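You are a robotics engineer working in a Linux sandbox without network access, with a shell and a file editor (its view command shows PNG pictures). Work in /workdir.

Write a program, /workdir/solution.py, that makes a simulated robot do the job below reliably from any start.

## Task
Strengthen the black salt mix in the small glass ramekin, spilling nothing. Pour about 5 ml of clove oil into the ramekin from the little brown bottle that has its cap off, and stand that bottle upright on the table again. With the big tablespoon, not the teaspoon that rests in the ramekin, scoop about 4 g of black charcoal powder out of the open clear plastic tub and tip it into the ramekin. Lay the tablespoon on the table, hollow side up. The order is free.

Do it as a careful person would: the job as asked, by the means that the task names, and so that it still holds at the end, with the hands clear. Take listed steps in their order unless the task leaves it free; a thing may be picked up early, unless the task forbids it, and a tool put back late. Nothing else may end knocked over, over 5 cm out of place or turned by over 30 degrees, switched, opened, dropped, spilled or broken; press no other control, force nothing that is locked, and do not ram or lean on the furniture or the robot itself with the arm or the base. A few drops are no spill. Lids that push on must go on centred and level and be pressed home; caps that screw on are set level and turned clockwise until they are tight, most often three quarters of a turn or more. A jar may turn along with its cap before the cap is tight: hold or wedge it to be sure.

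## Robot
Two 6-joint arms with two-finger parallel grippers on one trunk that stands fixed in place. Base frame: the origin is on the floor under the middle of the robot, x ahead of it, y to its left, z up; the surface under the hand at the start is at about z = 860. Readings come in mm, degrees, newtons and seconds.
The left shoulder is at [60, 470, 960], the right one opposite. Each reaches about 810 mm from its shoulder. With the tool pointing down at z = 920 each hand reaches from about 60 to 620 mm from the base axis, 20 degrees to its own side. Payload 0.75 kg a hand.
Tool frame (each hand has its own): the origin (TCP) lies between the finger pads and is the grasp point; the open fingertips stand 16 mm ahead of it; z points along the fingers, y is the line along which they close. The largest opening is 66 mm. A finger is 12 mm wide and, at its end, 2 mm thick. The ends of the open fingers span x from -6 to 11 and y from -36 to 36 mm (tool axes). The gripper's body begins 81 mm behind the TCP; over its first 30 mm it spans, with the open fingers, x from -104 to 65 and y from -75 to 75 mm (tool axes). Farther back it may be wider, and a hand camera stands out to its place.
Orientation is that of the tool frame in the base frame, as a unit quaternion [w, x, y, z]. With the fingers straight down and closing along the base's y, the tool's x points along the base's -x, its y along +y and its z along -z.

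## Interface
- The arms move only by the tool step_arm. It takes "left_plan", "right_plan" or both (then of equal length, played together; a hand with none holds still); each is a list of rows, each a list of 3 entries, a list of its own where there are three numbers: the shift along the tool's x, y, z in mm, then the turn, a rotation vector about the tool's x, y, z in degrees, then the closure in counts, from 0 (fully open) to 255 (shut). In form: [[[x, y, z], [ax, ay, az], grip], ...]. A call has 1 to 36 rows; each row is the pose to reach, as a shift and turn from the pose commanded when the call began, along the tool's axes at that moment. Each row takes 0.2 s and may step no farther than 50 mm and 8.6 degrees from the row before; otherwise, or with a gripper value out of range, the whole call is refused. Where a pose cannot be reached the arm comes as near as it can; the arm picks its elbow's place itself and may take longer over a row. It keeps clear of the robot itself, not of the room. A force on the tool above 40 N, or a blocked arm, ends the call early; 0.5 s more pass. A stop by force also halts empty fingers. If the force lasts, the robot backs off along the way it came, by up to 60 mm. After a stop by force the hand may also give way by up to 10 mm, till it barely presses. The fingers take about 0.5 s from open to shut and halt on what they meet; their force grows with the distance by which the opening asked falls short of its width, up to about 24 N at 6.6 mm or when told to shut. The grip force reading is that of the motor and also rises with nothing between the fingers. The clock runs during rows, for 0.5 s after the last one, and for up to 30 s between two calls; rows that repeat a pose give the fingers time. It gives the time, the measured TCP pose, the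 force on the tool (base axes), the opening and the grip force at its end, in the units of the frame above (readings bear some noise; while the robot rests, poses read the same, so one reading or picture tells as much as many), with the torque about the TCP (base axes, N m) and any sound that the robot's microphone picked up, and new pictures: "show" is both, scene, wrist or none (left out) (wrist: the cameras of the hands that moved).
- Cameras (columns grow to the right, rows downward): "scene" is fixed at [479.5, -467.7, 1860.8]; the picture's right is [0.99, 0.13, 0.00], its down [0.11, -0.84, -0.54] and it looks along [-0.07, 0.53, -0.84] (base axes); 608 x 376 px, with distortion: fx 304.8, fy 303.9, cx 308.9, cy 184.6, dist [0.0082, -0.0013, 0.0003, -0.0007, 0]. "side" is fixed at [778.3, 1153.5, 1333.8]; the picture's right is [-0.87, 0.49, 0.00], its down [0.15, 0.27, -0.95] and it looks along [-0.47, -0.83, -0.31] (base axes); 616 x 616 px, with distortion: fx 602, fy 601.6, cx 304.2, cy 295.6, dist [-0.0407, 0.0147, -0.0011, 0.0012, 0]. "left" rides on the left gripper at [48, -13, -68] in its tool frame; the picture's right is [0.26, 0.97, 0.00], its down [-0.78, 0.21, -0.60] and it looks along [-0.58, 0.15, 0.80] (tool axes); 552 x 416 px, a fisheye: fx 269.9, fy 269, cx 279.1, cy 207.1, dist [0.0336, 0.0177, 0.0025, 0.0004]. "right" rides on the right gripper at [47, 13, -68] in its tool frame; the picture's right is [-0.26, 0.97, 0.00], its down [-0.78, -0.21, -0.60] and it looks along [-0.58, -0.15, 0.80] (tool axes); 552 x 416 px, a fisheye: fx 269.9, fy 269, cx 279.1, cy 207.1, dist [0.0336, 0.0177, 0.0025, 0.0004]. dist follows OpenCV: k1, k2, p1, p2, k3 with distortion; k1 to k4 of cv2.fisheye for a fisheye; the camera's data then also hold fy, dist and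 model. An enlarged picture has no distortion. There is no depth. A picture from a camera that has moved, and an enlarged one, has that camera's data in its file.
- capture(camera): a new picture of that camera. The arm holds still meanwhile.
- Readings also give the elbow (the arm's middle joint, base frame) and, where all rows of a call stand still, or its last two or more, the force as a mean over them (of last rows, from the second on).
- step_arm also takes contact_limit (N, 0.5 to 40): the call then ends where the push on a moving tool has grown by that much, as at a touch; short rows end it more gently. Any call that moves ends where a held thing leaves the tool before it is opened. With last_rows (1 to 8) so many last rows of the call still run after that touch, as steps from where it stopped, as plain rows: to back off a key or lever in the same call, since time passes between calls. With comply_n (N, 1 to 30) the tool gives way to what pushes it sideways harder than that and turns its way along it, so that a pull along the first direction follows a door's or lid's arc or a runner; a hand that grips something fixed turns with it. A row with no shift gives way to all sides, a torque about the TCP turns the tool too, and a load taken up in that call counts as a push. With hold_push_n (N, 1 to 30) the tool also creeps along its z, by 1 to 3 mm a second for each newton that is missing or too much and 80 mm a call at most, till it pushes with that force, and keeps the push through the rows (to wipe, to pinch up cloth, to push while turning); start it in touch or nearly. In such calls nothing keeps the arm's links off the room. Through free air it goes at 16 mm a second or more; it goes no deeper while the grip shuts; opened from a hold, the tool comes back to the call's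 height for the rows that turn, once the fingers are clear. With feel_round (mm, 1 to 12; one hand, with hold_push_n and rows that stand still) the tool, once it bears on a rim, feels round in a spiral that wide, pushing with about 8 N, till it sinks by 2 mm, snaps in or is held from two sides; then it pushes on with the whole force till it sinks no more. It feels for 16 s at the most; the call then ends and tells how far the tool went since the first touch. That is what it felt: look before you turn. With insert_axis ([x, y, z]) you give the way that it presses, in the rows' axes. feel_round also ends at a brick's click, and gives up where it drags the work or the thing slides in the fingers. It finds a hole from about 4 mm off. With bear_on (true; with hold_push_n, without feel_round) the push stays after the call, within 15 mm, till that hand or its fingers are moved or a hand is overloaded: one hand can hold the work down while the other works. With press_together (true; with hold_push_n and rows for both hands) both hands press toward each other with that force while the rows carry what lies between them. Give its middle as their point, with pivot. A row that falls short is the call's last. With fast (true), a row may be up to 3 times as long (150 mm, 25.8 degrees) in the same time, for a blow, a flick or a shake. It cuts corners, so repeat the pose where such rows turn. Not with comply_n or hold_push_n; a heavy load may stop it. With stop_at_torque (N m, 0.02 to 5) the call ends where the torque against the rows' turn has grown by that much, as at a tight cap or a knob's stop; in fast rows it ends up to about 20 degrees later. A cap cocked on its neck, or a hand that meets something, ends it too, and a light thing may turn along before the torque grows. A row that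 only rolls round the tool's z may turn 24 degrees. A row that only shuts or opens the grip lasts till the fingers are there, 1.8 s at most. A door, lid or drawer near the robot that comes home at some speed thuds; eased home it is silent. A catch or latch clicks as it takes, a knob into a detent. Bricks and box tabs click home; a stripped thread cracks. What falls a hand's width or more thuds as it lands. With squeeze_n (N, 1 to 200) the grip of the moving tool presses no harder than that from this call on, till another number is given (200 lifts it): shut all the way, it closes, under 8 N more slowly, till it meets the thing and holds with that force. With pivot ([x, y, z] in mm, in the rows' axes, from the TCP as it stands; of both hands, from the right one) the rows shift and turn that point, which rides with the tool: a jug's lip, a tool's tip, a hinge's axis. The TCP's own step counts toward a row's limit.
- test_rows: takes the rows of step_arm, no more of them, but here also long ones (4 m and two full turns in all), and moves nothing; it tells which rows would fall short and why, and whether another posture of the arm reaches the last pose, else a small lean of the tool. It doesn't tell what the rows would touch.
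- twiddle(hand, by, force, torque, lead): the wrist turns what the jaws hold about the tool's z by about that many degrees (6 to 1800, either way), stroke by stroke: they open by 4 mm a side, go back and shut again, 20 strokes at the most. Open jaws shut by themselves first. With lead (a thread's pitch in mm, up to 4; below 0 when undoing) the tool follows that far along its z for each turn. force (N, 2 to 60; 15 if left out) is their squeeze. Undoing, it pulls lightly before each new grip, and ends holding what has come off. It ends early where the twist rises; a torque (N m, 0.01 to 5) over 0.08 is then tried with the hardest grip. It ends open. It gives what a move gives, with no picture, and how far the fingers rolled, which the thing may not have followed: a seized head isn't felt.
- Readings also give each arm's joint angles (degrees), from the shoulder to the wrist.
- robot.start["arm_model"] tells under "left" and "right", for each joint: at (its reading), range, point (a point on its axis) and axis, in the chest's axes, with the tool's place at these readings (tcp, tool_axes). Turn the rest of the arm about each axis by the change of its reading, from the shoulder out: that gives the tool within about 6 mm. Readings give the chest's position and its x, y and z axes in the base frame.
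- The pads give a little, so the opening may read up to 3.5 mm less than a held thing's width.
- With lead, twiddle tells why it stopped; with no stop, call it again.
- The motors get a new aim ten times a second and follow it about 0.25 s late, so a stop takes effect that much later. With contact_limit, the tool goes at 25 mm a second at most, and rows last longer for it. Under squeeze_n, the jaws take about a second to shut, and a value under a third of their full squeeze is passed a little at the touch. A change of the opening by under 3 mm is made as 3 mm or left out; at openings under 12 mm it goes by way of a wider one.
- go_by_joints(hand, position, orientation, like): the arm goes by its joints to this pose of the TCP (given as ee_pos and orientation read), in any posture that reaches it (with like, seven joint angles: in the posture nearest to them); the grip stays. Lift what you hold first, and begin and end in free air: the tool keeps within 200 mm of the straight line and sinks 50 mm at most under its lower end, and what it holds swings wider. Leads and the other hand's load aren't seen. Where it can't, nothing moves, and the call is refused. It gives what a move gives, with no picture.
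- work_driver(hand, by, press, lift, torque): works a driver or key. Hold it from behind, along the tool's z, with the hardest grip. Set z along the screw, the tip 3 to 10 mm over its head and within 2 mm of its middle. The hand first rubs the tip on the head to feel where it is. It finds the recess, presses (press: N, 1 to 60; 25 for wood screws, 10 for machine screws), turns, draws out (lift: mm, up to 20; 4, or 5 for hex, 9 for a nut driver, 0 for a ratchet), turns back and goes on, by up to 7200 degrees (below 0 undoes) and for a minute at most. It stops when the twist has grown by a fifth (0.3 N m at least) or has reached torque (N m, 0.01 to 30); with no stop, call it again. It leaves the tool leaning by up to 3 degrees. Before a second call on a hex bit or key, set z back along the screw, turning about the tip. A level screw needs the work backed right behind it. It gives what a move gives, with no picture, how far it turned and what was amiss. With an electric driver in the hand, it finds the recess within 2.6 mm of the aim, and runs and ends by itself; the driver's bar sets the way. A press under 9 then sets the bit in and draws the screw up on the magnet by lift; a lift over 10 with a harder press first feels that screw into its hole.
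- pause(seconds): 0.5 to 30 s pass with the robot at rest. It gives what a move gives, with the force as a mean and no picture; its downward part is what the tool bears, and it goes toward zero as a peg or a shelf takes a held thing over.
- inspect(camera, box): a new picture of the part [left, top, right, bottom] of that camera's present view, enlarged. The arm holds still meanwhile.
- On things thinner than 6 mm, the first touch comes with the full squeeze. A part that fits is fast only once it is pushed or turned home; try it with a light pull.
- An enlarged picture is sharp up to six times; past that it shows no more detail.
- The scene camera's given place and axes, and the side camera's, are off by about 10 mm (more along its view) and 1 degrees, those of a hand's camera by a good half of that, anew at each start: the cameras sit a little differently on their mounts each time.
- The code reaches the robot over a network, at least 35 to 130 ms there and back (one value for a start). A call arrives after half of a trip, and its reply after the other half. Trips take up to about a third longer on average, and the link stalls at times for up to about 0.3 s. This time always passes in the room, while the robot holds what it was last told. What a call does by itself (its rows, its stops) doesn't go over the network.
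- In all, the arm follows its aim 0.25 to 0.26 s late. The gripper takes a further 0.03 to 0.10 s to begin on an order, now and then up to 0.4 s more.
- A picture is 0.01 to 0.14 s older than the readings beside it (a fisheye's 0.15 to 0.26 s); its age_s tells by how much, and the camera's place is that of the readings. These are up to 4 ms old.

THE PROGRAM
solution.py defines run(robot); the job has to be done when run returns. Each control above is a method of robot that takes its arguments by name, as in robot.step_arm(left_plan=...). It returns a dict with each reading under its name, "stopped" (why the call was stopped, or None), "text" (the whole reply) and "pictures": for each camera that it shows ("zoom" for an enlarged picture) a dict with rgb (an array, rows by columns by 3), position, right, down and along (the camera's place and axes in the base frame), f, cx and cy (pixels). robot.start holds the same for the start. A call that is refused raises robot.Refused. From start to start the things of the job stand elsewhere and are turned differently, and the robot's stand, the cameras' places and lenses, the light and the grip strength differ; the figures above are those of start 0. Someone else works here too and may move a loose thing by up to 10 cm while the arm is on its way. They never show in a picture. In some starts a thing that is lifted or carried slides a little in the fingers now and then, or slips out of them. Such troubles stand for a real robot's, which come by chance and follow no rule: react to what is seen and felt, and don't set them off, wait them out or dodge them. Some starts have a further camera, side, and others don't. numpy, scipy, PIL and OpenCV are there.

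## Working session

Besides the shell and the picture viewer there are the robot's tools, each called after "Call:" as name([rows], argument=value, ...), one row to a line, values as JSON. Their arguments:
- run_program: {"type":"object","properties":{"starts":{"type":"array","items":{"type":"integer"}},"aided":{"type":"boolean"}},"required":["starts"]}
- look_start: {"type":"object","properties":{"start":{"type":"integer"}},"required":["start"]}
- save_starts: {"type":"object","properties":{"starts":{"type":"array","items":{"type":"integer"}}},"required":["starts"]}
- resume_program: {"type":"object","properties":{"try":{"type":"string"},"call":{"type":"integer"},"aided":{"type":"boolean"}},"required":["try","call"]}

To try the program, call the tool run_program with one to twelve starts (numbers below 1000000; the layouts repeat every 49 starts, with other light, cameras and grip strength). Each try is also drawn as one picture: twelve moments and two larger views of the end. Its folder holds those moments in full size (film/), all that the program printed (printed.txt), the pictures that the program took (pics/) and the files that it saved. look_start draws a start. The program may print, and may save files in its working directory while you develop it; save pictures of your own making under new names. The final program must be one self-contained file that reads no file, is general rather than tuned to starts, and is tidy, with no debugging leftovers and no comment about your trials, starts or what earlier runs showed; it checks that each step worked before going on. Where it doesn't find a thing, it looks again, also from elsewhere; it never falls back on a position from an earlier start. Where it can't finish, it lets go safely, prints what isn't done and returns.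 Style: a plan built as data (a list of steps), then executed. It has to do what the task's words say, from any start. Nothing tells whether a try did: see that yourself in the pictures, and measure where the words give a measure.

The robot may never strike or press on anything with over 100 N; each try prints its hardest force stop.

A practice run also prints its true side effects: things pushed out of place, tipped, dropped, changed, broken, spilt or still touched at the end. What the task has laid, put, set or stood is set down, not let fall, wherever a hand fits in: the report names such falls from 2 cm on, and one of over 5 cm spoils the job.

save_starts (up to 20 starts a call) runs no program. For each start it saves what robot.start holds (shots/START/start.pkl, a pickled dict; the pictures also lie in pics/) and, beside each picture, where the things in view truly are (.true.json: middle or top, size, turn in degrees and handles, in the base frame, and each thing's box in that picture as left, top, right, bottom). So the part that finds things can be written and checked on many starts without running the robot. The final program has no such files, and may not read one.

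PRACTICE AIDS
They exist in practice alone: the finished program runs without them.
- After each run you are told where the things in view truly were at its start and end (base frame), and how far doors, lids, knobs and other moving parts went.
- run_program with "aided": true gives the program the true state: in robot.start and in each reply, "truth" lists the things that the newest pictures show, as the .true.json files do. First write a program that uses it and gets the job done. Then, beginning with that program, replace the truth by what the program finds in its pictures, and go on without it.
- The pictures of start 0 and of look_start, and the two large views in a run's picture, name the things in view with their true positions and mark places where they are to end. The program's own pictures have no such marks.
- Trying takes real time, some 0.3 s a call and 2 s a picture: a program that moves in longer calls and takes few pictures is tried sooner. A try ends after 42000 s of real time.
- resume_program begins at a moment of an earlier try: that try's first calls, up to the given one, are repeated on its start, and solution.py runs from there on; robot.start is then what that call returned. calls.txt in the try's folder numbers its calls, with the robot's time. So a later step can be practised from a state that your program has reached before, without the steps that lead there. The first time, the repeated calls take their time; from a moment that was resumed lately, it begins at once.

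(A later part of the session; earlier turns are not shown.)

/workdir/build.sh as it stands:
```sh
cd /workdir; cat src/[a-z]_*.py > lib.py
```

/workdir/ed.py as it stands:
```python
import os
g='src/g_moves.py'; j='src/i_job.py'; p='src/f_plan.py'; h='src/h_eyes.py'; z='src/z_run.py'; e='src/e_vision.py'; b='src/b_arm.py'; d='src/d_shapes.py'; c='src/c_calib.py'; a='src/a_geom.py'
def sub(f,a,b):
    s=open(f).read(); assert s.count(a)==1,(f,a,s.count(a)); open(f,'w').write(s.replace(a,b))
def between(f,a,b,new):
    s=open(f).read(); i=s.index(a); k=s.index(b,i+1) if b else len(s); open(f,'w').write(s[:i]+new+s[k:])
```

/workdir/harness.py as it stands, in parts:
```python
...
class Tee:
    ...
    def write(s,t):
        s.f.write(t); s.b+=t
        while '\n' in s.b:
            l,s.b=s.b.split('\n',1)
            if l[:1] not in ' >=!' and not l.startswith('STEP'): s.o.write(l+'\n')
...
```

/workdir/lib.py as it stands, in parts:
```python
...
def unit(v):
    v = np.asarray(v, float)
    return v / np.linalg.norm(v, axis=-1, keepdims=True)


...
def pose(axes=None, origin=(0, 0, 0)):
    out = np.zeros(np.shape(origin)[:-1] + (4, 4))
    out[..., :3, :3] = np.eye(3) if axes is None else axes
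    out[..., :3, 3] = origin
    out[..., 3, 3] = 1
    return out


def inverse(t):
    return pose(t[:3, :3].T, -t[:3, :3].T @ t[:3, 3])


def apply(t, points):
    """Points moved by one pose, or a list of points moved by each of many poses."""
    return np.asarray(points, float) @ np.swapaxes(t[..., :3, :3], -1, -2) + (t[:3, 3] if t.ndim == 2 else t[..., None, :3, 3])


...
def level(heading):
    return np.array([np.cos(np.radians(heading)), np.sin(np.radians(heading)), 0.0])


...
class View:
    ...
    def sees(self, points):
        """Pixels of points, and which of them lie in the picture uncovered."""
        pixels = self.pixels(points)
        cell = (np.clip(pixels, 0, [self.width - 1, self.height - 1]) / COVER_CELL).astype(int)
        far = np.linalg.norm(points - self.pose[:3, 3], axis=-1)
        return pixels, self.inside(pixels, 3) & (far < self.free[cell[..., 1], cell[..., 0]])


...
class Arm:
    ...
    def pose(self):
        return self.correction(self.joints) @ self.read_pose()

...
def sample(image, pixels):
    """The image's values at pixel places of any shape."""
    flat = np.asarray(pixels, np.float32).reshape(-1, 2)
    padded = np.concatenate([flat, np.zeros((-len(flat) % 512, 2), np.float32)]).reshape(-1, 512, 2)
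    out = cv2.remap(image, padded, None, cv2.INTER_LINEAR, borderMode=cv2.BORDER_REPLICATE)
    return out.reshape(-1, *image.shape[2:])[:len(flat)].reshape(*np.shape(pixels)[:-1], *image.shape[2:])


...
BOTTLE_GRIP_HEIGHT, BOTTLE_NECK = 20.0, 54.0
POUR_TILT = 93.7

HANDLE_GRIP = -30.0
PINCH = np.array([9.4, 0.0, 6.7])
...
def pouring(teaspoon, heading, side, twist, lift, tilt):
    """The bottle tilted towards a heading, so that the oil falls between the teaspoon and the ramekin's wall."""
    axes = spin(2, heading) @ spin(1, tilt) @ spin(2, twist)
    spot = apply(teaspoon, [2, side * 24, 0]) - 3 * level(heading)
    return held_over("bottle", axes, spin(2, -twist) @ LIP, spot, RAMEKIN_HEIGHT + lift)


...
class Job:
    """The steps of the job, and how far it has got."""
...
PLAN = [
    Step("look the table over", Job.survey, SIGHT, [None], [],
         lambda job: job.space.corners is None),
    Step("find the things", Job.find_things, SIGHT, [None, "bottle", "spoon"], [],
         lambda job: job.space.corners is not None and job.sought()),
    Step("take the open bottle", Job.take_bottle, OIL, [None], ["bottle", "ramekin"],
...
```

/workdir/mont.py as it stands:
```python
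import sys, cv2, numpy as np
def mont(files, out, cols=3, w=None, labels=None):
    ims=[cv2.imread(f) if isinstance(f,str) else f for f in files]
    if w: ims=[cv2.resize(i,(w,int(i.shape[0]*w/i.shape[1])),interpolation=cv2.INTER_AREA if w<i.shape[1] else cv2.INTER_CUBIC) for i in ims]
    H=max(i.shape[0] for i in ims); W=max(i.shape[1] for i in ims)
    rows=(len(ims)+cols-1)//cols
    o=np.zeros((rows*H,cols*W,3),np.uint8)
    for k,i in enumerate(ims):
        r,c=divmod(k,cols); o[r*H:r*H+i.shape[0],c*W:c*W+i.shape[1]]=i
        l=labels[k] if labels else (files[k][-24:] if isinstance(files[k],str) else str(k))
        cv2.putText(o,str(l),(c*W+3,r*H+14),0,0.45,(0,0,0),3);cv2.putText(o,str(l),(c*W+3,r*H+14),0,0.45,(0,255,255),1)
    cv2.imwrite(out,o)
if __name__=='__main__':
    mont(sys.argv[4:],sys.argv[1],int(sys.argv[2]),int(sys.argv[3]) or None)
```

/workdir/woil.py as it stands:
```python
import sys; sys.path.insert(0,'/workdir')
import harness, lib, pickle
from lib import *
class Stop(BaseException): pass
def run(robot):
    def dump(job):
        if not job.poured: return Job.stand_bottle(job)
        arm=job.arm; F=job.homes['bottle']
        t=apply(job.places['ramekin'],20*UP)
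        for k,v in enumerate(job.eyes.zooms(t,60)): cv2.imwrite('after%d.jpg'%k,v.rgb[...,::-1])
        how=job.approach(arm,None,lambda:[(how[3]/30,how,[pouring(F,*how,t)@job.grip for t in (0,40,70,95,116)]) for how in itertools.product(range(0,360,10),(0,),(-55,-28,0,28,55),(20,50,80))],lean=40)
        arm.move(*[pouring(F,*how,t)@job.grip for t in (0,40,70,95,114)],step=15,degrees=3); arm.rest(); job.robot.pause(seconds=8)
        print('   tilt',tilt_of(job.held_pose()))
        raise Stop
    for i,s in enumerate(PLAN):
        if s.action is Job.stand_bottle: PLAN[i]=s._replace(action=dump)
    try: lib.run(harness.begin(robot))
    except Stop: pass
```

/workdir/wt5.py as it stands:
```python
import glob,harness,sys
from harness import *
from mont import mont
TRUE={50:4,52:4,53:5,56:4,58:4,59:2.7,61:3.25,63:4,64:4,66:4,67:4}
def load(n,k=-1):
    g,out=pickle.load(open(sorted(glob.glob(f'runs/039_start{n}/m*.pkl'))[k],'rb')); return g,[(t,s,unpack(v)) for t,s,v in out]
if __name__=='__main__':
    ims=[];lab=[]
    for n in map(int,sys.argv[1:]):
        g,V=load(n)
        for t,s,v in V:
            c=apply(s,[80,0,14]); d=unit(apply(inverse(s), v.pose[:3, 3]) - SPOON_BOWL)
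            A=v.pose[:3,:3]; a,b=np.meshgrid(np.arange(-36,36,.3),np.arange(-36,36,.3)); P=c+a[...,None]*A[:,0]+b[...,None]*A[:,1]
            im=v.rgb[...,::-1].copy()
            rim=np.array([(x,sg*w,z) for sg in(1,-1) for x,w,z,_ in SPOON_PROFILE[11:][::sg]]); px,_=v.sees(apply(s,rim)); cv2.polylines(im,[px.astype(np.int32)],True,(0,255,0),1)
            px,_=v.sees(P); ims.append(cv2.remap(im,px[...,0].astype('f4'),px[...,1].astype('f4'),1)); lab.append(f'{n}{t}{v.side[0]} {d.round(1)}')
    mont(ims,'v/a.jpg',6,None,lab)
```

View /workdir/v/a.jpg

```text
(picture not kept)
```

```bash
cd /workdir; P=runs/041_start83; grep -A1 "STEP pour" $P/out.txt | tail -1; grep "fit" $P/out.txt | sed -n '17,30p' | cut -c1-110; python3 mont.py v/a.jpg 2 640 $P/p01s.jpg $P/p10s.jpg runs/041_start70/p03s.jpg runs/041_start70/p10s.jpg
```

```text
= manoeuvre (240, 1, 55, 18) call 90
   fit 16 call 99 spoon s 0.62 at [ 496.4 -363.4  860. ] d [0. 0. 0.] [0. 0. 0.]
   fit 17 call 102 bottle srl 0.48 at [512.6  20.4 961.9] d [0. 0. 0.] [0. 0. 0.]
   fit 18 call 102 bottle srl 0.48 at [512.3  20.  963.3] d [ 0.3 -0.4  1.5] [0. 0. 0.]
   fit 19 call 102 bottle srl 0.29 at [511.8  19.4 953.3] d [ 0.6 -1.2  0.5] [0. 0. 0.]
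   fit 20 call 102 bottle srl 0.23 at [511.   19.2 945.8] d [ 0.5 -2.   1.9] [0. 0. 0.]
   fit 21 call 107 bottle srl 0.50 at [536.1  60.1 929.3] d [0. 0. 0.] [0. 0. 0.]
   fit 22 call 107 bottle srl 0.50 at [535.5  59.  930.5] d [-0.2  0.4  1.7] [ 0. -0. -0.]
   fit 23 call 107 bottle srl 0.34 at [540.   66.4 925.5] d [-0.1  0.5  0.8] [ 0. -0. -0.]
   fit 24 call 107 bottle srl 0.29 at [546.   71.2 921.5] d [2.1 2.2 1.6] [ 0. -0. -0.]
   fit 25 call 109 ramekin sr 0.64 at [527.8   0.6 860. ] d [0.1 0.2 0. ] [0. 0. 0.]
   fit 26 call 152 tub s 0.73 at [ 660.9 -188.5  860. ] d [-0. -0.  0.] [0. 0. 0.]
   fit 27 call 153 ramekin s 0.70 at [528.1   0.3 860. ] d [ 0.2 -0.4  0. ] [0. 0. 0.]
   fit 28 call 154 spoon s 0.62 at [ 496.4 -363.4  860. ] d [-0.  0.  0.] [0. 0. 0.]
```

View /workdir/v/a.jpg

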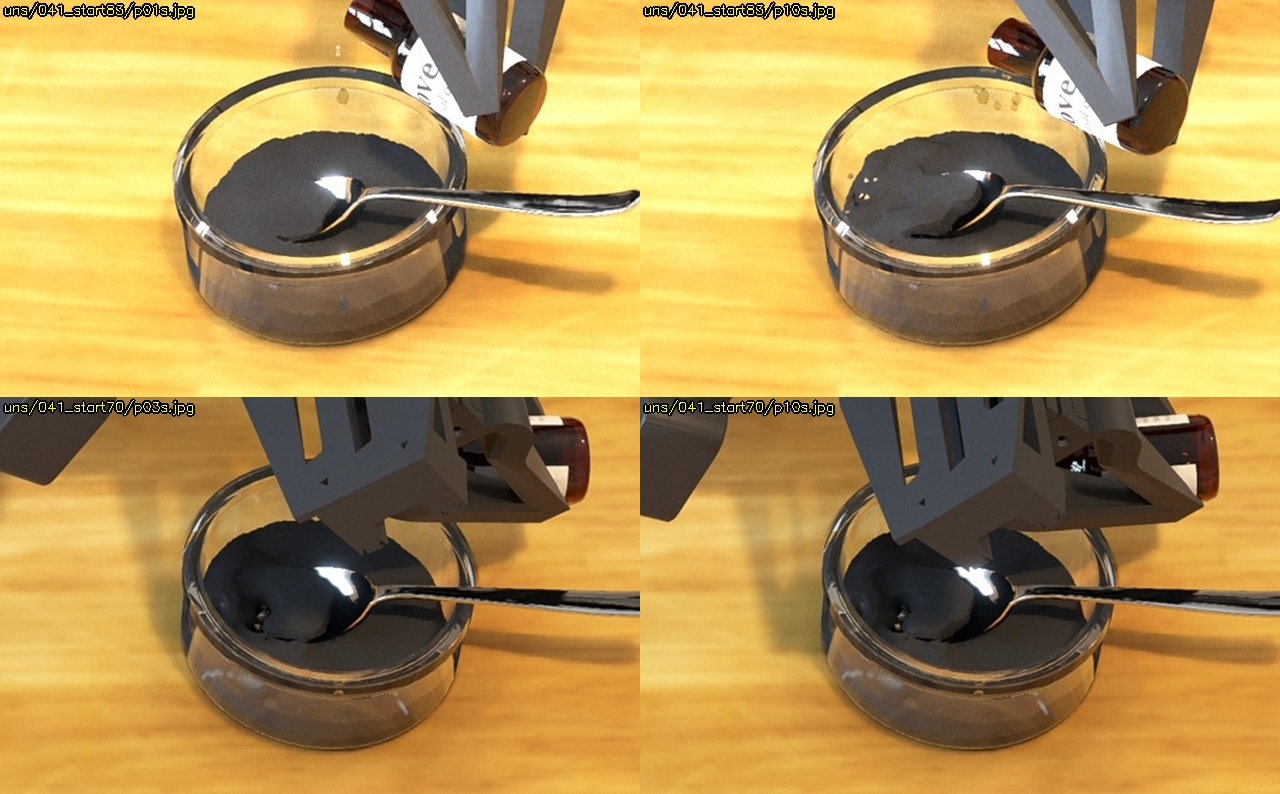

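```bash
cd /workdir; python3 - <<'E'
from ed import *
sub(g,"spot = apply(teaspoon, [2, side * 24, 0]) - 3 * level(heading)","spot = apply(teaspoon, OIL_SPOT * [1, side, 1]) - 4 * level(heading)")
sub(g,"POUR_TILT = 93.7\n","POUR_TILT = 93.7\nOIL_SPOT = np.array([-6.0, 15.0, 0.0])\n")
s=open('woil.py').read()
s=s.replace("def run(robot):\n","""import os
SPOTS=[(-14,4),(-6,15),(14,13)]
def run(robot):
    tb=Job.take_bottle; done=[]
    def take(job):
        if not done:
            key='%d_%d'%tuple(np.round(job.places['ramekin'][:2,3]/[25,40]))
            for k in range(9):
                try: os.makedirs(f'/workdir/slots/{key}_{k}'); break
                except FileExistsError: pass
            done.append(k); OIL_SPOT[:2]=SPOTS[k%len(SPOTS)]; print('Could use',OIL_SPOT)
        tb(job)
    PLAN[2]=PLAN[2]._replace(action=take)
""")
open('woil3.py','w').write(s)
E
sh build.sh; rm -rf slots; mkdir -m 777 slots; cp woil3.py solution.py; ls -ld runs/041_start83/out.txt; id
```

```text
-rw-r--r-- 1 agent agent 3845 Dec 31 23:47 runs/041_start83/out.txt
uid=1000(agent) gid=1000(agent) groups=1000(agent)
```

Call:
run_program(starts=[70,76,77,83,119,125,126,132,168,174,175,181])

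```text
start 70: the program ran to its end; ended at 194 s after 135 calls; force stops 0; side effects: oil clove tipped; spilled 4 ml or g; oil clove is still touched; something was spilt; picture: runs/042_start70/film.png
truly, at the start (base frame, mm): clove oil bottle middle [596.0, 439.0, 890.0], turned 27.0 degrees; glass ramekin middle [450.0, 208.0, 879.0], turned -90.0 degrees; oak table top [662.0, -236.0, 860.0], turned -89.0 degrees; tablespoon middle [406.0, -83.0, 869.0], turned 20.0 degrees; charcoal tub middle [330.0, 55.0, 902.0], turned -90.0 degrees; teaspoon middle [462.0, 244.0, 897.0], turned -106.0 degrees
truly, at the end (base frame, mm): clove oil bottle middle [591.0, 471.0, 933.0], turned 7.0 degrees; glass ramekin middle [450.0, 208.0, 879.0], turned -90.0 degrees; oak table top [662.0, -236.0, 860.0], turned -89.0 degrees; tablespoon middle [406.0, -83.0, 869.0], turned 20.0 degrees; charcoal tub middle [330.0, 55.0, 902.0], turned -90.0 degrees; olive oil bottle middle [755.0, 584.0, 998.0], turned 30.0 degrees; cedar oil cap middle [825.0, 568.0, 914.0], turned -40.0 degrees; cedar oil bottle middle [825.0, 568.0, 890.0], turned -40.0 degrees; clove oil cap middle [850.0, 450.0, 869.0], turned -90.0 degrees; olive oil cap middle [755.0, 584.0, 1129.0], turned 30.0 degrees; sage oil cap middle [855.0, 558.0, 914.0], turned -80.0 degrees; sage oil bottle middle [855.0, 558.0, 890.0], turned -80.0 degrees; teaspoon middle [463.0, 245.0, 897.0], turned -106.0 degrees; pepper grinder middle [915.0, 212.0, 910.0], turned -102.0 degrees
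truly, parts that move: cauldron handle turns from 0 (shut) to 207 (open) degrees: -0 at the start, -0 to -0 on the way, -0 at the end; grinder head turns from 0 (shut) to 360 (open) degrees: 0 at the start, 0 to 0 on the way, 0 at the end
Could use [-6. 15.  0.]

start 76: the program ran to its end; ended at 196 s after 135 calls; force stops 0; side effects: oil clove tipped; spilled 4 ml or g; oil clove is still touched; something was spilt; picture: runs/042_start76/film.png
truly, at the start (base frame, mm): clove oil bottle middle [555.0, 310.0, 890.0], turned -156.0 degrees; glass ramekin middle [550.0, 54.0, 879.0], turned -90.0 degrees; oak table top [762.0, -286.0, 860.0], turned -89.0 degrees; tablespoon middle [512.0, -375.0, 869.0], turned 86.0 degrees; charcoal tub middle [575.0, -200.0, 902.0], turned 71.0 degrees; teaspoon middle [562.0, 90.0, 897.0], turned -106.0 degrees
truly, at the end (base frame, mm): clove oil bottle middle [562.0, 338.0, 967.0], turned 137.0 degrees; glass ramekin middle [550.0, 54.0, 879.0], turned -90.0 degrees; oak table top [762.0, -286.0, 860.0], turned -89.0 degrees; tablespoon middle [512.0, -375.0, 869.0], turned 86.0 degrees; charcoal tub middle [575.0, -200.0, 902.0], turned 71.0 degrees; teaspoon middle [563.0, 90.0, 897.0], turned -106.0 degrees; olive oil bottle middle [856.0, 533.0, 998.0], turned 30.0 degrees; olive oil cap middle [856.0, 533.0, 1129.0], turned 30.0 degrees; clove oil cap middle [950.0, 400.0, 869.0], turned -90.0 degrees; cedar oil cap middle [925.0, 518.0, 914.0], turned -40.0 degrees; cedar oil bottle middle [925.0, 518.0, 890.0], turned -40.0 degrees; sage oil cap middle [955.0, 508.0, 914.0], turned -80.0 degrees; sage oil bottle middle [955.0, 508.0, 890.0], turned -80.0 degrees
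truly, parts that move: cauldron handle turns from 0 (shut) to 207 (open) degrees: -0 at the start, -0 to -0 on the way, -0 at the end
Could use [-6. 15.  0.]

start 77: the program ran to its end; ended at 197 s after 137 calls; force stops 0; side effects: oil clove tipped; spilled 4 ml or g; oil clove is still touched; something was spilt; picture: runs/042_start77/film.png
truly, at the start (base frame, mm): clove oil bottle middle [589.0, 349.0, 890.0], turned 106.0 degrees; glass ramekin middle [550.0, 217.0, 879.0], turned -90.0 degrees; oak table top [762.0, -186.0, 860.0], turned -89.0 degrees; tablespoon middle [465.0, -198.0, 869.0], turned 175.0 degrees; charcoal tub middle [496.0, 13.0, 902.0], turned 164.0 degrees
truly, at the end (base frame, mm): clove oil bottle middle [570.0, 343.0, 964.0], turned 94.0 degrees; glass ramekin middle [550.0, 217.0, 879.0], turned -90.0 degrees; oak table top [762.0, -186.0, 860.0], turned -89.0 degrees; tablespoon middle [465.0, -198.0, 869.0], turned 175.0 degrees; charcoal tub middle [496.0, 13.0, 902.0], turned 164.0 degrees; teaspoon middle [563.0, 253.0, 897.0], turned -106.0 degrees; clove oil cap middle [950.0, 500.0, 869.0], turned -90.0 degrees
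truly, parts that move: cauldron handle turns from 0 (shut) to 207 (open) degrees: -0 at the start, -0 to -0 on the way, -0 at the end; grinder head turns from 0 (shut) to 360 (open) degrees: 0 at the start, 0 to 0 on the way, 0 at the end
Could use [-14.   4.   0.]

start 83: the program ran to its end; ended at 199 s after 134 calls; force stops 0; side effects: oil clove tipped; spilled 5 ml or g; oil clove is still touched; something was spilt; picture: runs/042_start83/film.png
truly, at the start (base frame, mm): clove oil bottle middle [613.0, 177.0, 890.0], turned 59.0 degrees; glass ramekin middle [527.0, 0.0, 879.0], turned -90.0 degrees; oak table top [712.0, -286.0, 860.0], turned -89.0 degrees; tablespoon middle [495.0, -364.0, 869.0], turned 31.0 degrees; charcoal tub middle [660.0, -189.0, 902.0], turned 121.0 degrees; teaspoon middle [539.0, 36.0, 897.0], turned -106.0 degrees
truly, at the end (base frame, mm): clove oil bottle middle [607.0, 142.0, 968.0], turned 168.0 degrees; glass ramekin middle [527.0, 0.0, 879.0], turned -90.0 degrees; oak table top [712.0, -286.0, 860.0], turned -89.0 degrees; tablespoon middle [495.0, -364.0, 869.0], turned 31.0 degrees; charcoal tub middle [660.0, -189.0, 902.0], turned 121.0 degrees; teaspoon middle [539.0, 36.0, 897.0], turned -106.0 degrees; salt drum lid middle [796.0, -186.0, 996.0], turned -102.0 degrees; salt drum middle [796.0, -186.0, 928.0], turned -102.0 degrees; grinder head middle [992.0, 4.0, 976.0], turned to 0.0 degrees (shut 0.0, open 360.0); clove oil cap middle [900.0, 400.0, 869.0], turned -90.0 degrees; pepper grinder middle [992.0, 4.0, 910.0], turned -102.0 degrees; grinder cap middle [953.0, -110.0, 865.0], turned -90.0 degrees; olive oil bottle middle [805.0, 534.0, 998.0], turned 30.0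 degrees
truly, parts that move: cauldron handle turns from 0 (shut) to 207 (open) degrees: -0 at the start, -0 to -0 on the way, -0 at the end; grinder head turns from 0 (shut) to 360 (open) degrees: 0 at the start, 0 to 0 on the way, 0 at the end
Could use [14. 13.  0.]

start 119: the program ran to its end; ended at 199 s after 130 calls; force stops 0; side effects: oil clove tipped; spilled 4 ml or g; oil clove is still touched; something was spilt; picture: runs/042_start119/film.png
truly, at the start (base frame, mm): clove oil bottle middle [596.0, 439.0, 890.0], turned 27.0 degrees; glass ramekin middle [450.0, 208.0, 879.0], turned -90.0 degrees; oak table top [662.0, -236.0, 860.0], turned -89.0 degrees; tablespoon middle [406.0, -83.0, 869.0], turned 20.0 degrees; charcoal tub middle [330.0, 55.0, 902.0], turned -90.0 degrees; teaspoon middle [462.0, 244.0, 897.0], turned -106.0 degrees
truly, at the end (base frame, mm): clove oil bottle middle [588.0, 477.0, 937.0], turned 7.0 degrees; glass ramekin middle [450.0, 208.0, 879.0], turned -90.0 degrees; oak table top [662.0, -236.0, 860.0], turned -89.0 degrees; tablespoon middle [406.0, -83.0, 869.0], turned 20.0 degrees; charcoal tub middle [330.0, 55.0, 902.0], turned -90.0 degrees; olive oil bottle middle [756.0, 583.0, 998.0], turned 30.0 degrees; olive oil cap middle [756.0, 583.0, 1129.0], turned 30.0 degrees; teaspoon middle [463.0, 244.0, 897.0], turned -106.0 degrees; pepper grinder middle [915.0, 212.0, 910.0], turned -102.0 degrees; grinder head middle [915.0, 212.0, 976.0], turned to 0.0 degrees (shut 0.0, open 360.0)
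truly, parts that move: cauldron handle turns from 0 (shut) to 207 (open) degrees: -0 at the start, -0 to -0 on the way, -0 at the end; grinder head turns from 0 (shut) to 360 (open) degrees: 0 at the start, 0 to 0 on the way, 0 at the end
Could use [-14.   4.   0.]

start 125: the program ran to its end; ended at 198 s after 132 calls; force stops 0; side effects: oil clove tipped; spilled 4 ml or g; oil clove is still touched; something was spilt; picture: runs/042_start125/film.png
truly, at the start (base frame, mm): clove oil bottle middle [555.0, 310.0, 890.0], turned -156.0 degrees; glass ramekin middle [550.0, 54.0, 879.0], turned -90.0 degrees; oak table top [762.0, -286.0, 860.0], turned -89.0 degrees; tablespoon middle [512.0, -375.0, 869.0], turned 86.0 degrees; charcoal tub middle [575.0, -200.0, 902.0], turned 71.0 degrees; teaspoon middle [562.0, 90.0, 897.0], turned -106.0 degrees
truly, at the end (base frame, mm): clove oil bottle middle [569.0, 324.0, 937.0], turned 153.0 degrees; glass ramekin middle [550.0, 54.0, 879.0], turned -90.0 degrees; oak table top [762.0, -286.0, 860.0], turned -89.0 degrees; tablespoon middle [512.0, -375.0, 869.0], turned 86.0 degrees; charcoal tub middle [575.0, -200.0, 902.0], turned 71.0 degrees; teaspoon middle [562.0, 90.0, 897.0], turned -106.0 degrees; clove oil cap middle [950.0, 400.0, 869.0], turned -90.0 degrees
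truly, parts that move: cauldron handle turns from 0 (shut) to 207 (open) degrees: -0 at the start, -0 to -0 on the way, -0 at the end; grinder head turns from 0 (shut) to 360 (open) degrees: 0 at the start, 0 to 0 on the way, 0 at the end
Could use [14. 13.  0.]

start 126: the program ran to its end; ended at 182 s after 125 calls; force stops 0; side effects: oil clove tipped; spilled 5 ml or g; oil clove is still touched; something was spilt; picture: runs/042_start126/film.png
truly, at the start (base frame, mm): clove oil bottle middle [589.0, 349.0, 890.0], turned 106.0 degrees; glass ramekin middle [550.0, 217.0, 879.0], turned -90.0 degrees; oak table top [762.0, -186.0, 860.0], turned -89.0 degrees; tablespoon middle [465.0, -198.0, 869.0], turned 175.0 degrees; charcoal tub middle [496.0, 13.0, 902.0], turned 164.0 degrees
truly, at the end (base frame, mm): clove oil bottle middle [572.0, 316.0, 966.0], turned 90.0 degrees; glass ramekin middle [550.0, 217.0, 879.0], turned -90.0 degrees; oak table top [762.0, -186.0, 860.0], turned -89.0 degrees; tablespoon middle [465.0, -198.0, 869.0], turned 175.0 degrees; charcoal tub middle [496.0, 13.0, 902.0], turned 164.0 degrees; teaspoon middle [563.0, 253.0, 897.0], turned -106.0 degrees; olive oil bottle middle [855.0, 634.0, 998.0], turned 30.0 degrees; clove oil cap middle [950.0, 500.0, 869.0], turned -90.0 degrees
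truly, parts that move: cauldron handle turns from 0 (shut) to 207 (open) degrees: -0 at the start, -0 to -0 on the way, -0 at the end; grinder head turns from 0 (shut) to 360 (open) degrees: 0 at the start, 0 to 0 on the way, 0 at the end
Could use [14. 13.  0.]

start 132: the program ran to its end; ended at 203 s after 134 calls; force stops 0; side effects: oil clove tipped; spilled 5 ml or g; oil clove is still touched; something was spilt; picture: runs/042_start132/film.png
truly, at the start (base frame, mm): clove oil bottle middle [613.0, 177.0, 890.0], turned 59.0 degrees; glass ramekin middle [527.0, 0.0, 879.0], turned -90.0 degrees; oak table top [712.0, -286.0, 860.0], turned -89.0 degrees; tablespoon middle [495.0, -364.0, 869.0], turned 31.0 degrees; charcoal tub middle [660.0, -189.0, 902.0], turned 121.0 degrees; teaspoon middle [539.0, 36.0, 897.0], turned -106.0 degrees
truly, at the end (base frame, mm): clove oil bottle middle [595.0, 156.0, 967.0], turned 166.0 degrees; glass ramekin middle [527.0, 0.0, 879.0], turned -90.0 degrees; oak table top [712.0, -286.0, 860.0], turned -89.0 degrees; tablespoon middle [495.0, -364.0, 869.0], turned 31.0 degrees; charcoal tub middle [660.0, -189.0, 902.0], turned 121.0 degrees; teaspoon middle [540.0, 36.0, 897.0], turned -106.0 degrees; salt drum lid middle [796.0, -186.0, 996.0], turned -102.0 degrees; salt drum middle [796.0, -186.0, 928.0], turned -102.0 degrees; clove oil cap middle [900.0, 400.0, 869.0], turned -90.0 degrees; grinder head middle [992.0, 4.0, 976.0], turned to 0.0 degrees (shut 0.0, open 360.0); pepper grinder middle [992.0, 4.0, 910.0], turned -102.0 degrees; olive oil bottle middle [805.0, 534.0, 998.0], turned 30.0 degrees
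truly, parts that move: cauldron handle turns from 0 (shut) to 207 (open) degrees: -0 at the start, -0 to -0 on the way, -0 at the end; grinder head turns from 0 (shut) to 360 (open) degrees: 0 at the start, 0 to 0 on the way, 0 at the end
Could use [-6. 15.  0.]

start 168: the program ran to its end; ended at 262 s after 223 calls; force stops 0; side effects: oil clove tipped; spilled 5 ml or g; oil clove is still touched; something was spilt; picture: runs/042_start168/film.png
truly, at the start (base frame, mm): clove oil bottle middle [596.0, 439.0, 890.0], turned 27.0 degrees; glass ramekin middle [450.0, 208.0, 879.0], turned -90.0 degrees; oak table top [662.0, -236.0, 860.0], turned -89.0 degrees; tablespoon middle [406.0, -83.0, 869.0], turned 20.0 degrees; charcoal tub middle [330.0, 55.0, 902.0], turned -90.0 degrees; teaspoon middle [462.0, 244.0, 897.0], turned -106.0 degrees; olive oil cap middle [755.0, 584.0, 1129.0], turned 30.0 degrees
truly, at the end (base frame, mm): clove oil bottle middle [604.0, 458.0, 937.0], turned 8.0 degrees; glass ramekin middle [450.0, 208.0, 879.0], turned -90.0 degrees; oak table top [662.0, -236.0, 860.0], turned -89.0 degrees; tablespoon middle [406.0, -83.0, 869.0], turned 20.0 degrees; charcoal tub middle [330.0, 55.0, 902.0], turned -90.0 degrees; olive oil bottle middle [755.0, 584.0, 998.0], turned 30.0 degrees; cedar oil bottle middle [825.0, 568.0, 890.0], turned -40.0 degrees; clove oil cap middle [850.0, 450.0, 869.0], turned -90.0 degrees; olive oil cap middle [755.0, 584.0, 1129.0], turned 30.0 degrees; sage oil bottle middle [855.0, 558.0, 890.0], turned -80.0 degrees; teaspoon middle [463.0, 245.0, 897.0], turned -106.0 degrees; grinder head middle [915.0, 212.0, 976.0], turned to 0.0 degrees (shut 0.0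, open 360.0); pepper grinder middle [915.0, 212.0, 910.0], turned -102.0 degrees
truly, parts that move: cauldron handle turns from 0 (shut) to 207 (open) degrees: -0 at the start, -0 to -0 on the way, -0 at the end; grinder head turns from 0 (shut) to 360 (open) degrees: 0 at the start, 0 to 0 on the way, 0 at the end
Could use [14. 13.  0.]
Could not take the open bottle: the bottle has slid down in the fingers
Could not take the open bottle: the bottle has slid down in the fingers

start 174: the program ran to its end; ended at 205 s after 137 calls; force stops 0; side effects: oil clove tipped; spilled 4 ml or g; oil clove is still touched; something was spilt; picture: runs/042_start174/film.png
truly, at the start (base frame, mm): clove oil bottle middle [555.0, 310.0, 890.0], turned -156.0 degrees; glass ramekin middle [550.0, 54.0, 879.0], turned -90.0 degrees; oak table top [762.0, -286.0, 860.0], turned -89.0 degrees; tablespoon middle [512.0, -375.0, 869.0], turned 86.0 degrees; charcoal tub middle [575.0, -200.0, 902.0], turned 71.0 degrees; teaspoon middle [562.0, 90.0, 897.0], turned -106.0 degrees
truly, at the end (base frame, mm): clove oil bottle middle [558.0, 347.0, 939.0], turned 154.0 degrees; glass ramekin middle [550.0, 54.0, 879.0], turned -90.0 degrees; oak table top [762.0, -286.0, 860.0], turned -89.0 degrees; tablespoon middle [512.0, -375.0, 869.0], turned 86.0 degrees; charcoal tub middle [575.0, -200.0, 902.0], turned 71.0 degrees; teaspoon middle [563.0, 91.0, 897.0], turned -106.0 degrees; olive oil bottle middle [855.0, 534.0, 998.0], turned 30.0 degrees; olive oil cap middle [855.0, 534.0, 1129.0], turned 30.0 degrees; cedar oil cap middle [925.0, 518.0, 914.0], turned -40.0 degrees; cedar oil bottle middle [925.0, 518.0, 890.0], turned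 -40.0 degrees
truly, parts that move: cauldron handle turns from 0 (shut) to 207 (open) degrees: -0 at the start, -0 to -0 on the way, -0 at the end; grinder head turns from 0 (shut) to 360 (open) degrees: 0 at the start, 0 to 0 on the way, 0 at the end
Could use [-14.   4.   0.]

start 175: the program ran to its end; ended at 205 s after 134 calls; force stops 0; side effects: oil clove tipped; spilled 5 ml or g; oil clove is still touched; something was spilt; picture: runs/042_start175/film.png
truly, at the start (base frame, mm): clove oil bottle middle [589.0, 349.0, 890.0], turned 106.0 degrees; glass ramekin middle [550.0, 217.0, 879.0], turned -90.0 degrees; oak table top [762.0, -186.0, 860.0], turned -89.0 degrees; tablespoon middle [465.0, -198.0, 869.0], turned 175.0 degrees; charcoal tub middle [496.0, 13.0, 902.0], turned 164.0 degrees
truly, at the end (base frame, mm): clove oil bottle middle [570.0, 334.0, 968.0], turned 86.0 degrees; glass ramekin middle [550.0, 217.0, 879.0], turned -90.0 degrees; oak table top [762.0, -186.0, 860.0], turned -89.0 degrees; tablespoon middle [465.0, -198.0, 869.0], turned 175.0 degrees; charcoal tub middle [496.0, 13.0, 902.0], turned 164.0 degrees; teaspoon middle [563.0, 253.0, 897.0], turned -106.0 degrees; olive oil bottle middle [855.0, 634.0, 998.0], turned 30.0 degrees; clove oil cap middle [950.0, 500.0, 869.0], turned -90.0 degrees
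truly, parts that move: cauldron handle turns from 0 (shut) to 207 (open) degrees: -0 at the start, -0 to -0 on the way, -0 at the end; grinder head turns from 0 (shut) to 360 (open) degrees: 0 at the start, 0 to 0 on the way, 0 at the end
Could use [-6. 15.  0.]

start 181: the program ran to its end; ended at 194 s after 136 calls; force stops 0; side effects: oil clove tipped; spilled 3 ml or g; oil clove is still touched; something was spilt; picture: runs/042_start181/film.png
truly, at the start (base frame, mm): clove oil bottle middle [613.0, 177.0, 890.0], turned 59.0 degrees; glass ramekin middle [527.0, 0.0, 879.0], turned -90.0 degrees; oak table top [712.0, -286.0, 860.0], turned -89.0 degrees; tablespoon middle [495.0, -364.0, 869.0], turned 31.0 degrees; charcoal tub middle [660.0, -189.0, 902.0], turned 121.0 degrees; teaspoon middle [539.0, 36.0, 897.0], turned -106.0 degrees
truly, at the end (base frame, mm): clove oil bottle middle [628.0, 205.0, 970.0], turned -105.0 degrees; glass ramekin middle [527.0, 0.0, 879.0], turned -90.0 degrees; oak table top [712.0, -286.0, 860.0], turned -89.0 degrees; tablespoon middle [495.0, -364.0, 869.0], turned 31.0 degrees; charcoal tub middle [660.0, -189.0, 902.0], turned 121.0 degrees; teaspoon middle [539.0, 36.0, 897.0], turned -106.0 degrees; clove oil cap middle [900.0, 400.0, 869.0], turned -90.0 degrees; olive oil bottle middle [805.0, 534.0, 998.0], turned 30.0 degrees; cedar oil cap middle [875.0, 518.0, 914.0], turned -40.0 degrees; olive oil cap middle [805.0, 534.0, 1129.0], turned 30.0 degrees; cedar oil bottle middle [875.0, 518.0, 890.0], turned -40.0 degrees; sage oil cap middle [905.0, 508.0, 914.0], turned -80.0 degrees; grinder head middle [992.0, 4.0, 976.0], turned to 0.0 degrees (shut 0.0, open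 360.0); sage oil bottle middle [905.0, 508.0, 890.0], turned -80.0 degrees; pepper grinder middle [992.0, 4.0, 910.0], turned -102.0 degrees; salt drum lid middle [796.0, -186.0, 996.0], turned -102.0 degrees
truly, parts that move: cauldron handle turns from 0 (shut) to 207 (open) degrees: -0 at the start, -0 to -0 on the way, -0 at the end; grinder head turns from 0 (shut) to 360 (open) degrees: 0 at the start, 0 to 0 on the way, 0 at the end
Could use [-14.   4.   0.]
```

```bash
cd /workdir; sed -i 's/OIL_SPOT = np.array(\[-6.0, 15.0, 0.0\])/OIL_SPOT = np.array([-14.0, 4.0, 0.0])/' src/g_moves.py; for n in 77 119 174 181 70 76 132 175 83 125 126 168; do echo -n "$n $(grep -A1 'STEP pour' runs/042_start$n/out.txt | tail -1 | cut -d' ' -f3-6) | "; done; python3 mont.py v/a.jpg 4 420 $(for n in 77 119 174 181 132 175 83 168; do echo runs/042_start$n/after0.jpg; done)
```

```text
77 (30, 1, -28, 9) | 119 (200, -1, 28, 18) | 174 (220, -1, 55, 30) | 181 (230, -1, 55, 30) | 70 (270, 1, 0, 9) | 76 (240, 1, 55, 30) | 132 (230, 1, 55, 30) | 175 (280, 1, 28, 18) | 83 (230, -1, 55, 30) | 125 (230, -1, 55, 30) | 126 (280, 1, 28, 9) | 168 (280, 1, 0, 9) | 
```

View /workdir/v/a.jpg

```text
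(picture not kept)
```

```bash
cd /workdir; cat > wt7.py <<'E'
from wt5 import *
def est(V,H=14,inset=2,dbg=False):
    grid=np.stack(np.meshgrid(np.arange(98.5,45,-1),np.arange(-21,22),SPOON_BOWL[2]+np.arange(H)),-1)
    hw,dep=[np.interp(grid[...,0,0],SPOON_PROFILE[:,0],SPOON_PROFILE[:,k]) for k in(1,3)]
    ins=np.abs(grid[...,0,1])<hw-inset; depth=dep*np.sqrt(np.clip(1-(grid[...,0,1]/hw)**2,0,1))
    dark=np.ones(grid.shape[:3],bool)&ins[...,None]
    for s,v in V:
        ahead,_,above=unit(apply(inverse(s),v.pose[:3,3])-SPOON_BOWL)
        px,seen=v.sees(apply(s,grid.reshape(len(grid),-1,3))); grey=v.rgb.max(-1).astype('f4'); sh=sample(grey,px).reshape(dark.shape); seen=seen.reshape(dark.shape)
        limit=max(.46*np.percentile(grey,90),np.median(sh[13:30,-10:,0])-80)
        if limit>80 and above>0.15: dark&=(sh<limit)|~seen
    foot=dark[...,:3].any(-1)
    heap=np.cumprod((foot.sum(0)>.2*ins.sum(0))|(grid[0,:,0,0]>91))
    return foot.sum(0)@heap,(foot*depth).sum(0)@heap/1000,(dark.sum(-1)*foot).sum(0)@heap/1000
R=[]
for n in TRUE:
    g,V=load(n); D={t+v.side[0]:(s,v) for t,s,v in V}
    s,v=D['stdl']; r='r+' if apply(inverse(s),v.pose[:3,3])[1]>0 else 'r-'
    e2=est([D[k] for k in('stds','stdl')]); e4=est([D[k] for k in('stds','stdl',r+'s',r+'l')]); e5=est([D[k] for k in('stds','stdl',r+'s',r+'l')],18,0); e6=est([D[k] for k in(r+'s',r+'l')])
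    R.append([TRUE[n],g,*e2,*e4,*e5,*e6]); print(n,r,np.round(R[-1],1).tolist())
R=np.array(R)
def rep(name,x):
    k=R[:,0].sum()/x.sum(); print(name,'k %.3f'%k,'rms %.2f'%np.sqrt(np.mean((k*x-R[:,0])**2)),(k*x).round(1))
rep('const',R[:,0]*0+1); rep('area',R[:,1])
for nm,i in(('2',2),('4',5),('4b',8),('rolled',11)):
    rep(nm+' vol',R[:,i+1]+R[:,i+2]); rep(nm+' above',R[:,i+2]); rep(nm+' vol^.75',(R[:,i+1]+R[:,i+2])**.75)
E
OMP_NUM_THREADS=1 python3 wt7.py
```

```text
50 r+ [4.0, 3.7, 737.0, 6.6, 8.2, 651.0, 5.7, 6.7, 756.0, 6.0, 8.5, 676.0, 5.9, 7.1]
52 r+ [4.0, 4.0, 759.0, 6.8, 8.6, 697.0, 6.2, 6.2, 795.0, 6.5, 6.7, 711.0, 6.3, 6.7]
53 r+ [5.0, 4.2, 784.0, 7.3, 8.4, 732.0, 6.8, 7.1, 821.0, 7.1, 8.1, 844.0, 8.0, 8.0]
56 r+ [4.0, 4.5, 830.0, 7.7, 8.3, 825.0, 7.7, 6.4, 917.0, 7.9, 7.1, 903.0, 8.5, 6.8]
58 r+ [4.0, 4.1, 771.0, 7.1, 7.5, 770.0, 7.1, 5.7, 860.0, 7.4, 6.4, 841.0, 7.8, 6.4]
59 r+ [2.7, 4.0, 797.0, 7.4, 6.8, 546.0, 4.6, 3.1, 606.0, 4.8, 3.2, 549.0, 4.6, 3.8]
61 r+ [3.2, 3.7, 756.0, 6.8, 8.0, 657.0, 5.7, 5.4, 748.0, 6.0, 5.9, 660.0, 5.8, 5.6]
63 r+ [4.0, 4.5, 828.0, 7.7, 6.9, 705.0, 6.4, 4.4, 767.0, 6.6, 4.6, 728.0, 6.6, 5.0]
64 r+ [4.0, 3.4, 683.0, 6.1, 6.9, 646.0, 5.9, 4.4, 699.0, 6.0, 4.7, 670.0, 6.1, 4.5]
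66 r+ [4.0, 5.0, 891.0, 8.3, 10.6, 867.0, 8.1, 8.9, 954.0, 8.4, 9.8, 900.0, 8.5, 9.5]
67 r+ [4.0, 4.6, 844.0, 7.9, 10.2, 777.0, 7.2, 7.3, 872.0, 7.5, 9.6, 841.0, 7.7, 8.4]
const k 3.905 rms 0.54 [3.9 3.9 3.9 3.9 3.9 3.9 3.9 3.9 3.9 3.9 3.9]
area k 0.939 rms 0.61 [3.5 3.8 3.9 4.3 3.9 3.7 3.5 4.2 3.2 4.7 4.4]
2 vol k 0.252 rms 0.59 [3.7 3.9 3.9 4.  3.7 3.6 3.7 3.7 3.3 4.8 4.6]
2 above k 0.475 rms 0.65 [3.9 4.1 4.  3.9 3.6 3.2 3.8 3.3 3.3 5.  4.9]
2 vol^.75 k 0.501 rms 0.55 [3.8 3.9 3.9 4.  3.7 3.7 3.8 3.7 3.4 4.5 4.4]
4 vol k 0.314 rms 0.59 [3.9 3.9 4.4 4.4 4.  2.4 3.5 3.4 3.2 5.3 4.5]
4 above k 0.655 rms 0.82 [4.4 4.1 4.6 4.2 3.7 2.1 3.6 2.9 2.9 5.8 4.8]
4 vol^.75 k 0.591 rms 0.47 [3.9 3.9 4.3 4.3 4.  2.7 3.6 3.5 3.4 5.  4.4]
4b vol k 0.289 rms 0.65 [4.2 3.8 4.4 4.3 4.  2.3 3.4 3.2 3.1 5.3 4.9]
4b above k 0.577 rms 0.97 [4.9 3.8 4.7 4.1 3.7 1.9 3.4 2.6 2.7 5.6 5.5]
4b vol^.75 k 0.556 rms 0.51 [4.1 3.8 4.3 4.2 4.  2.7 3.6 3.4 3.3 4.9 4.7]
rolled vol k 0.291 rms 0.58 [3.8 3.8 4.7 4.4 4.1 2.5 3.3 3.4 3.1 5.2 4.7]
rolled above k 0.600 rms 0.79 [4.2 4.  4.8 4.1 3.8 2.3 3.3 3.  2.7 5.7 5. ]
rolled vol^.75 k 0.560 rms 0.45 [3.8 3.8 4.5 4.3 4.1 2.8 3.5 3.5 3.3 4.9 4.5]
```

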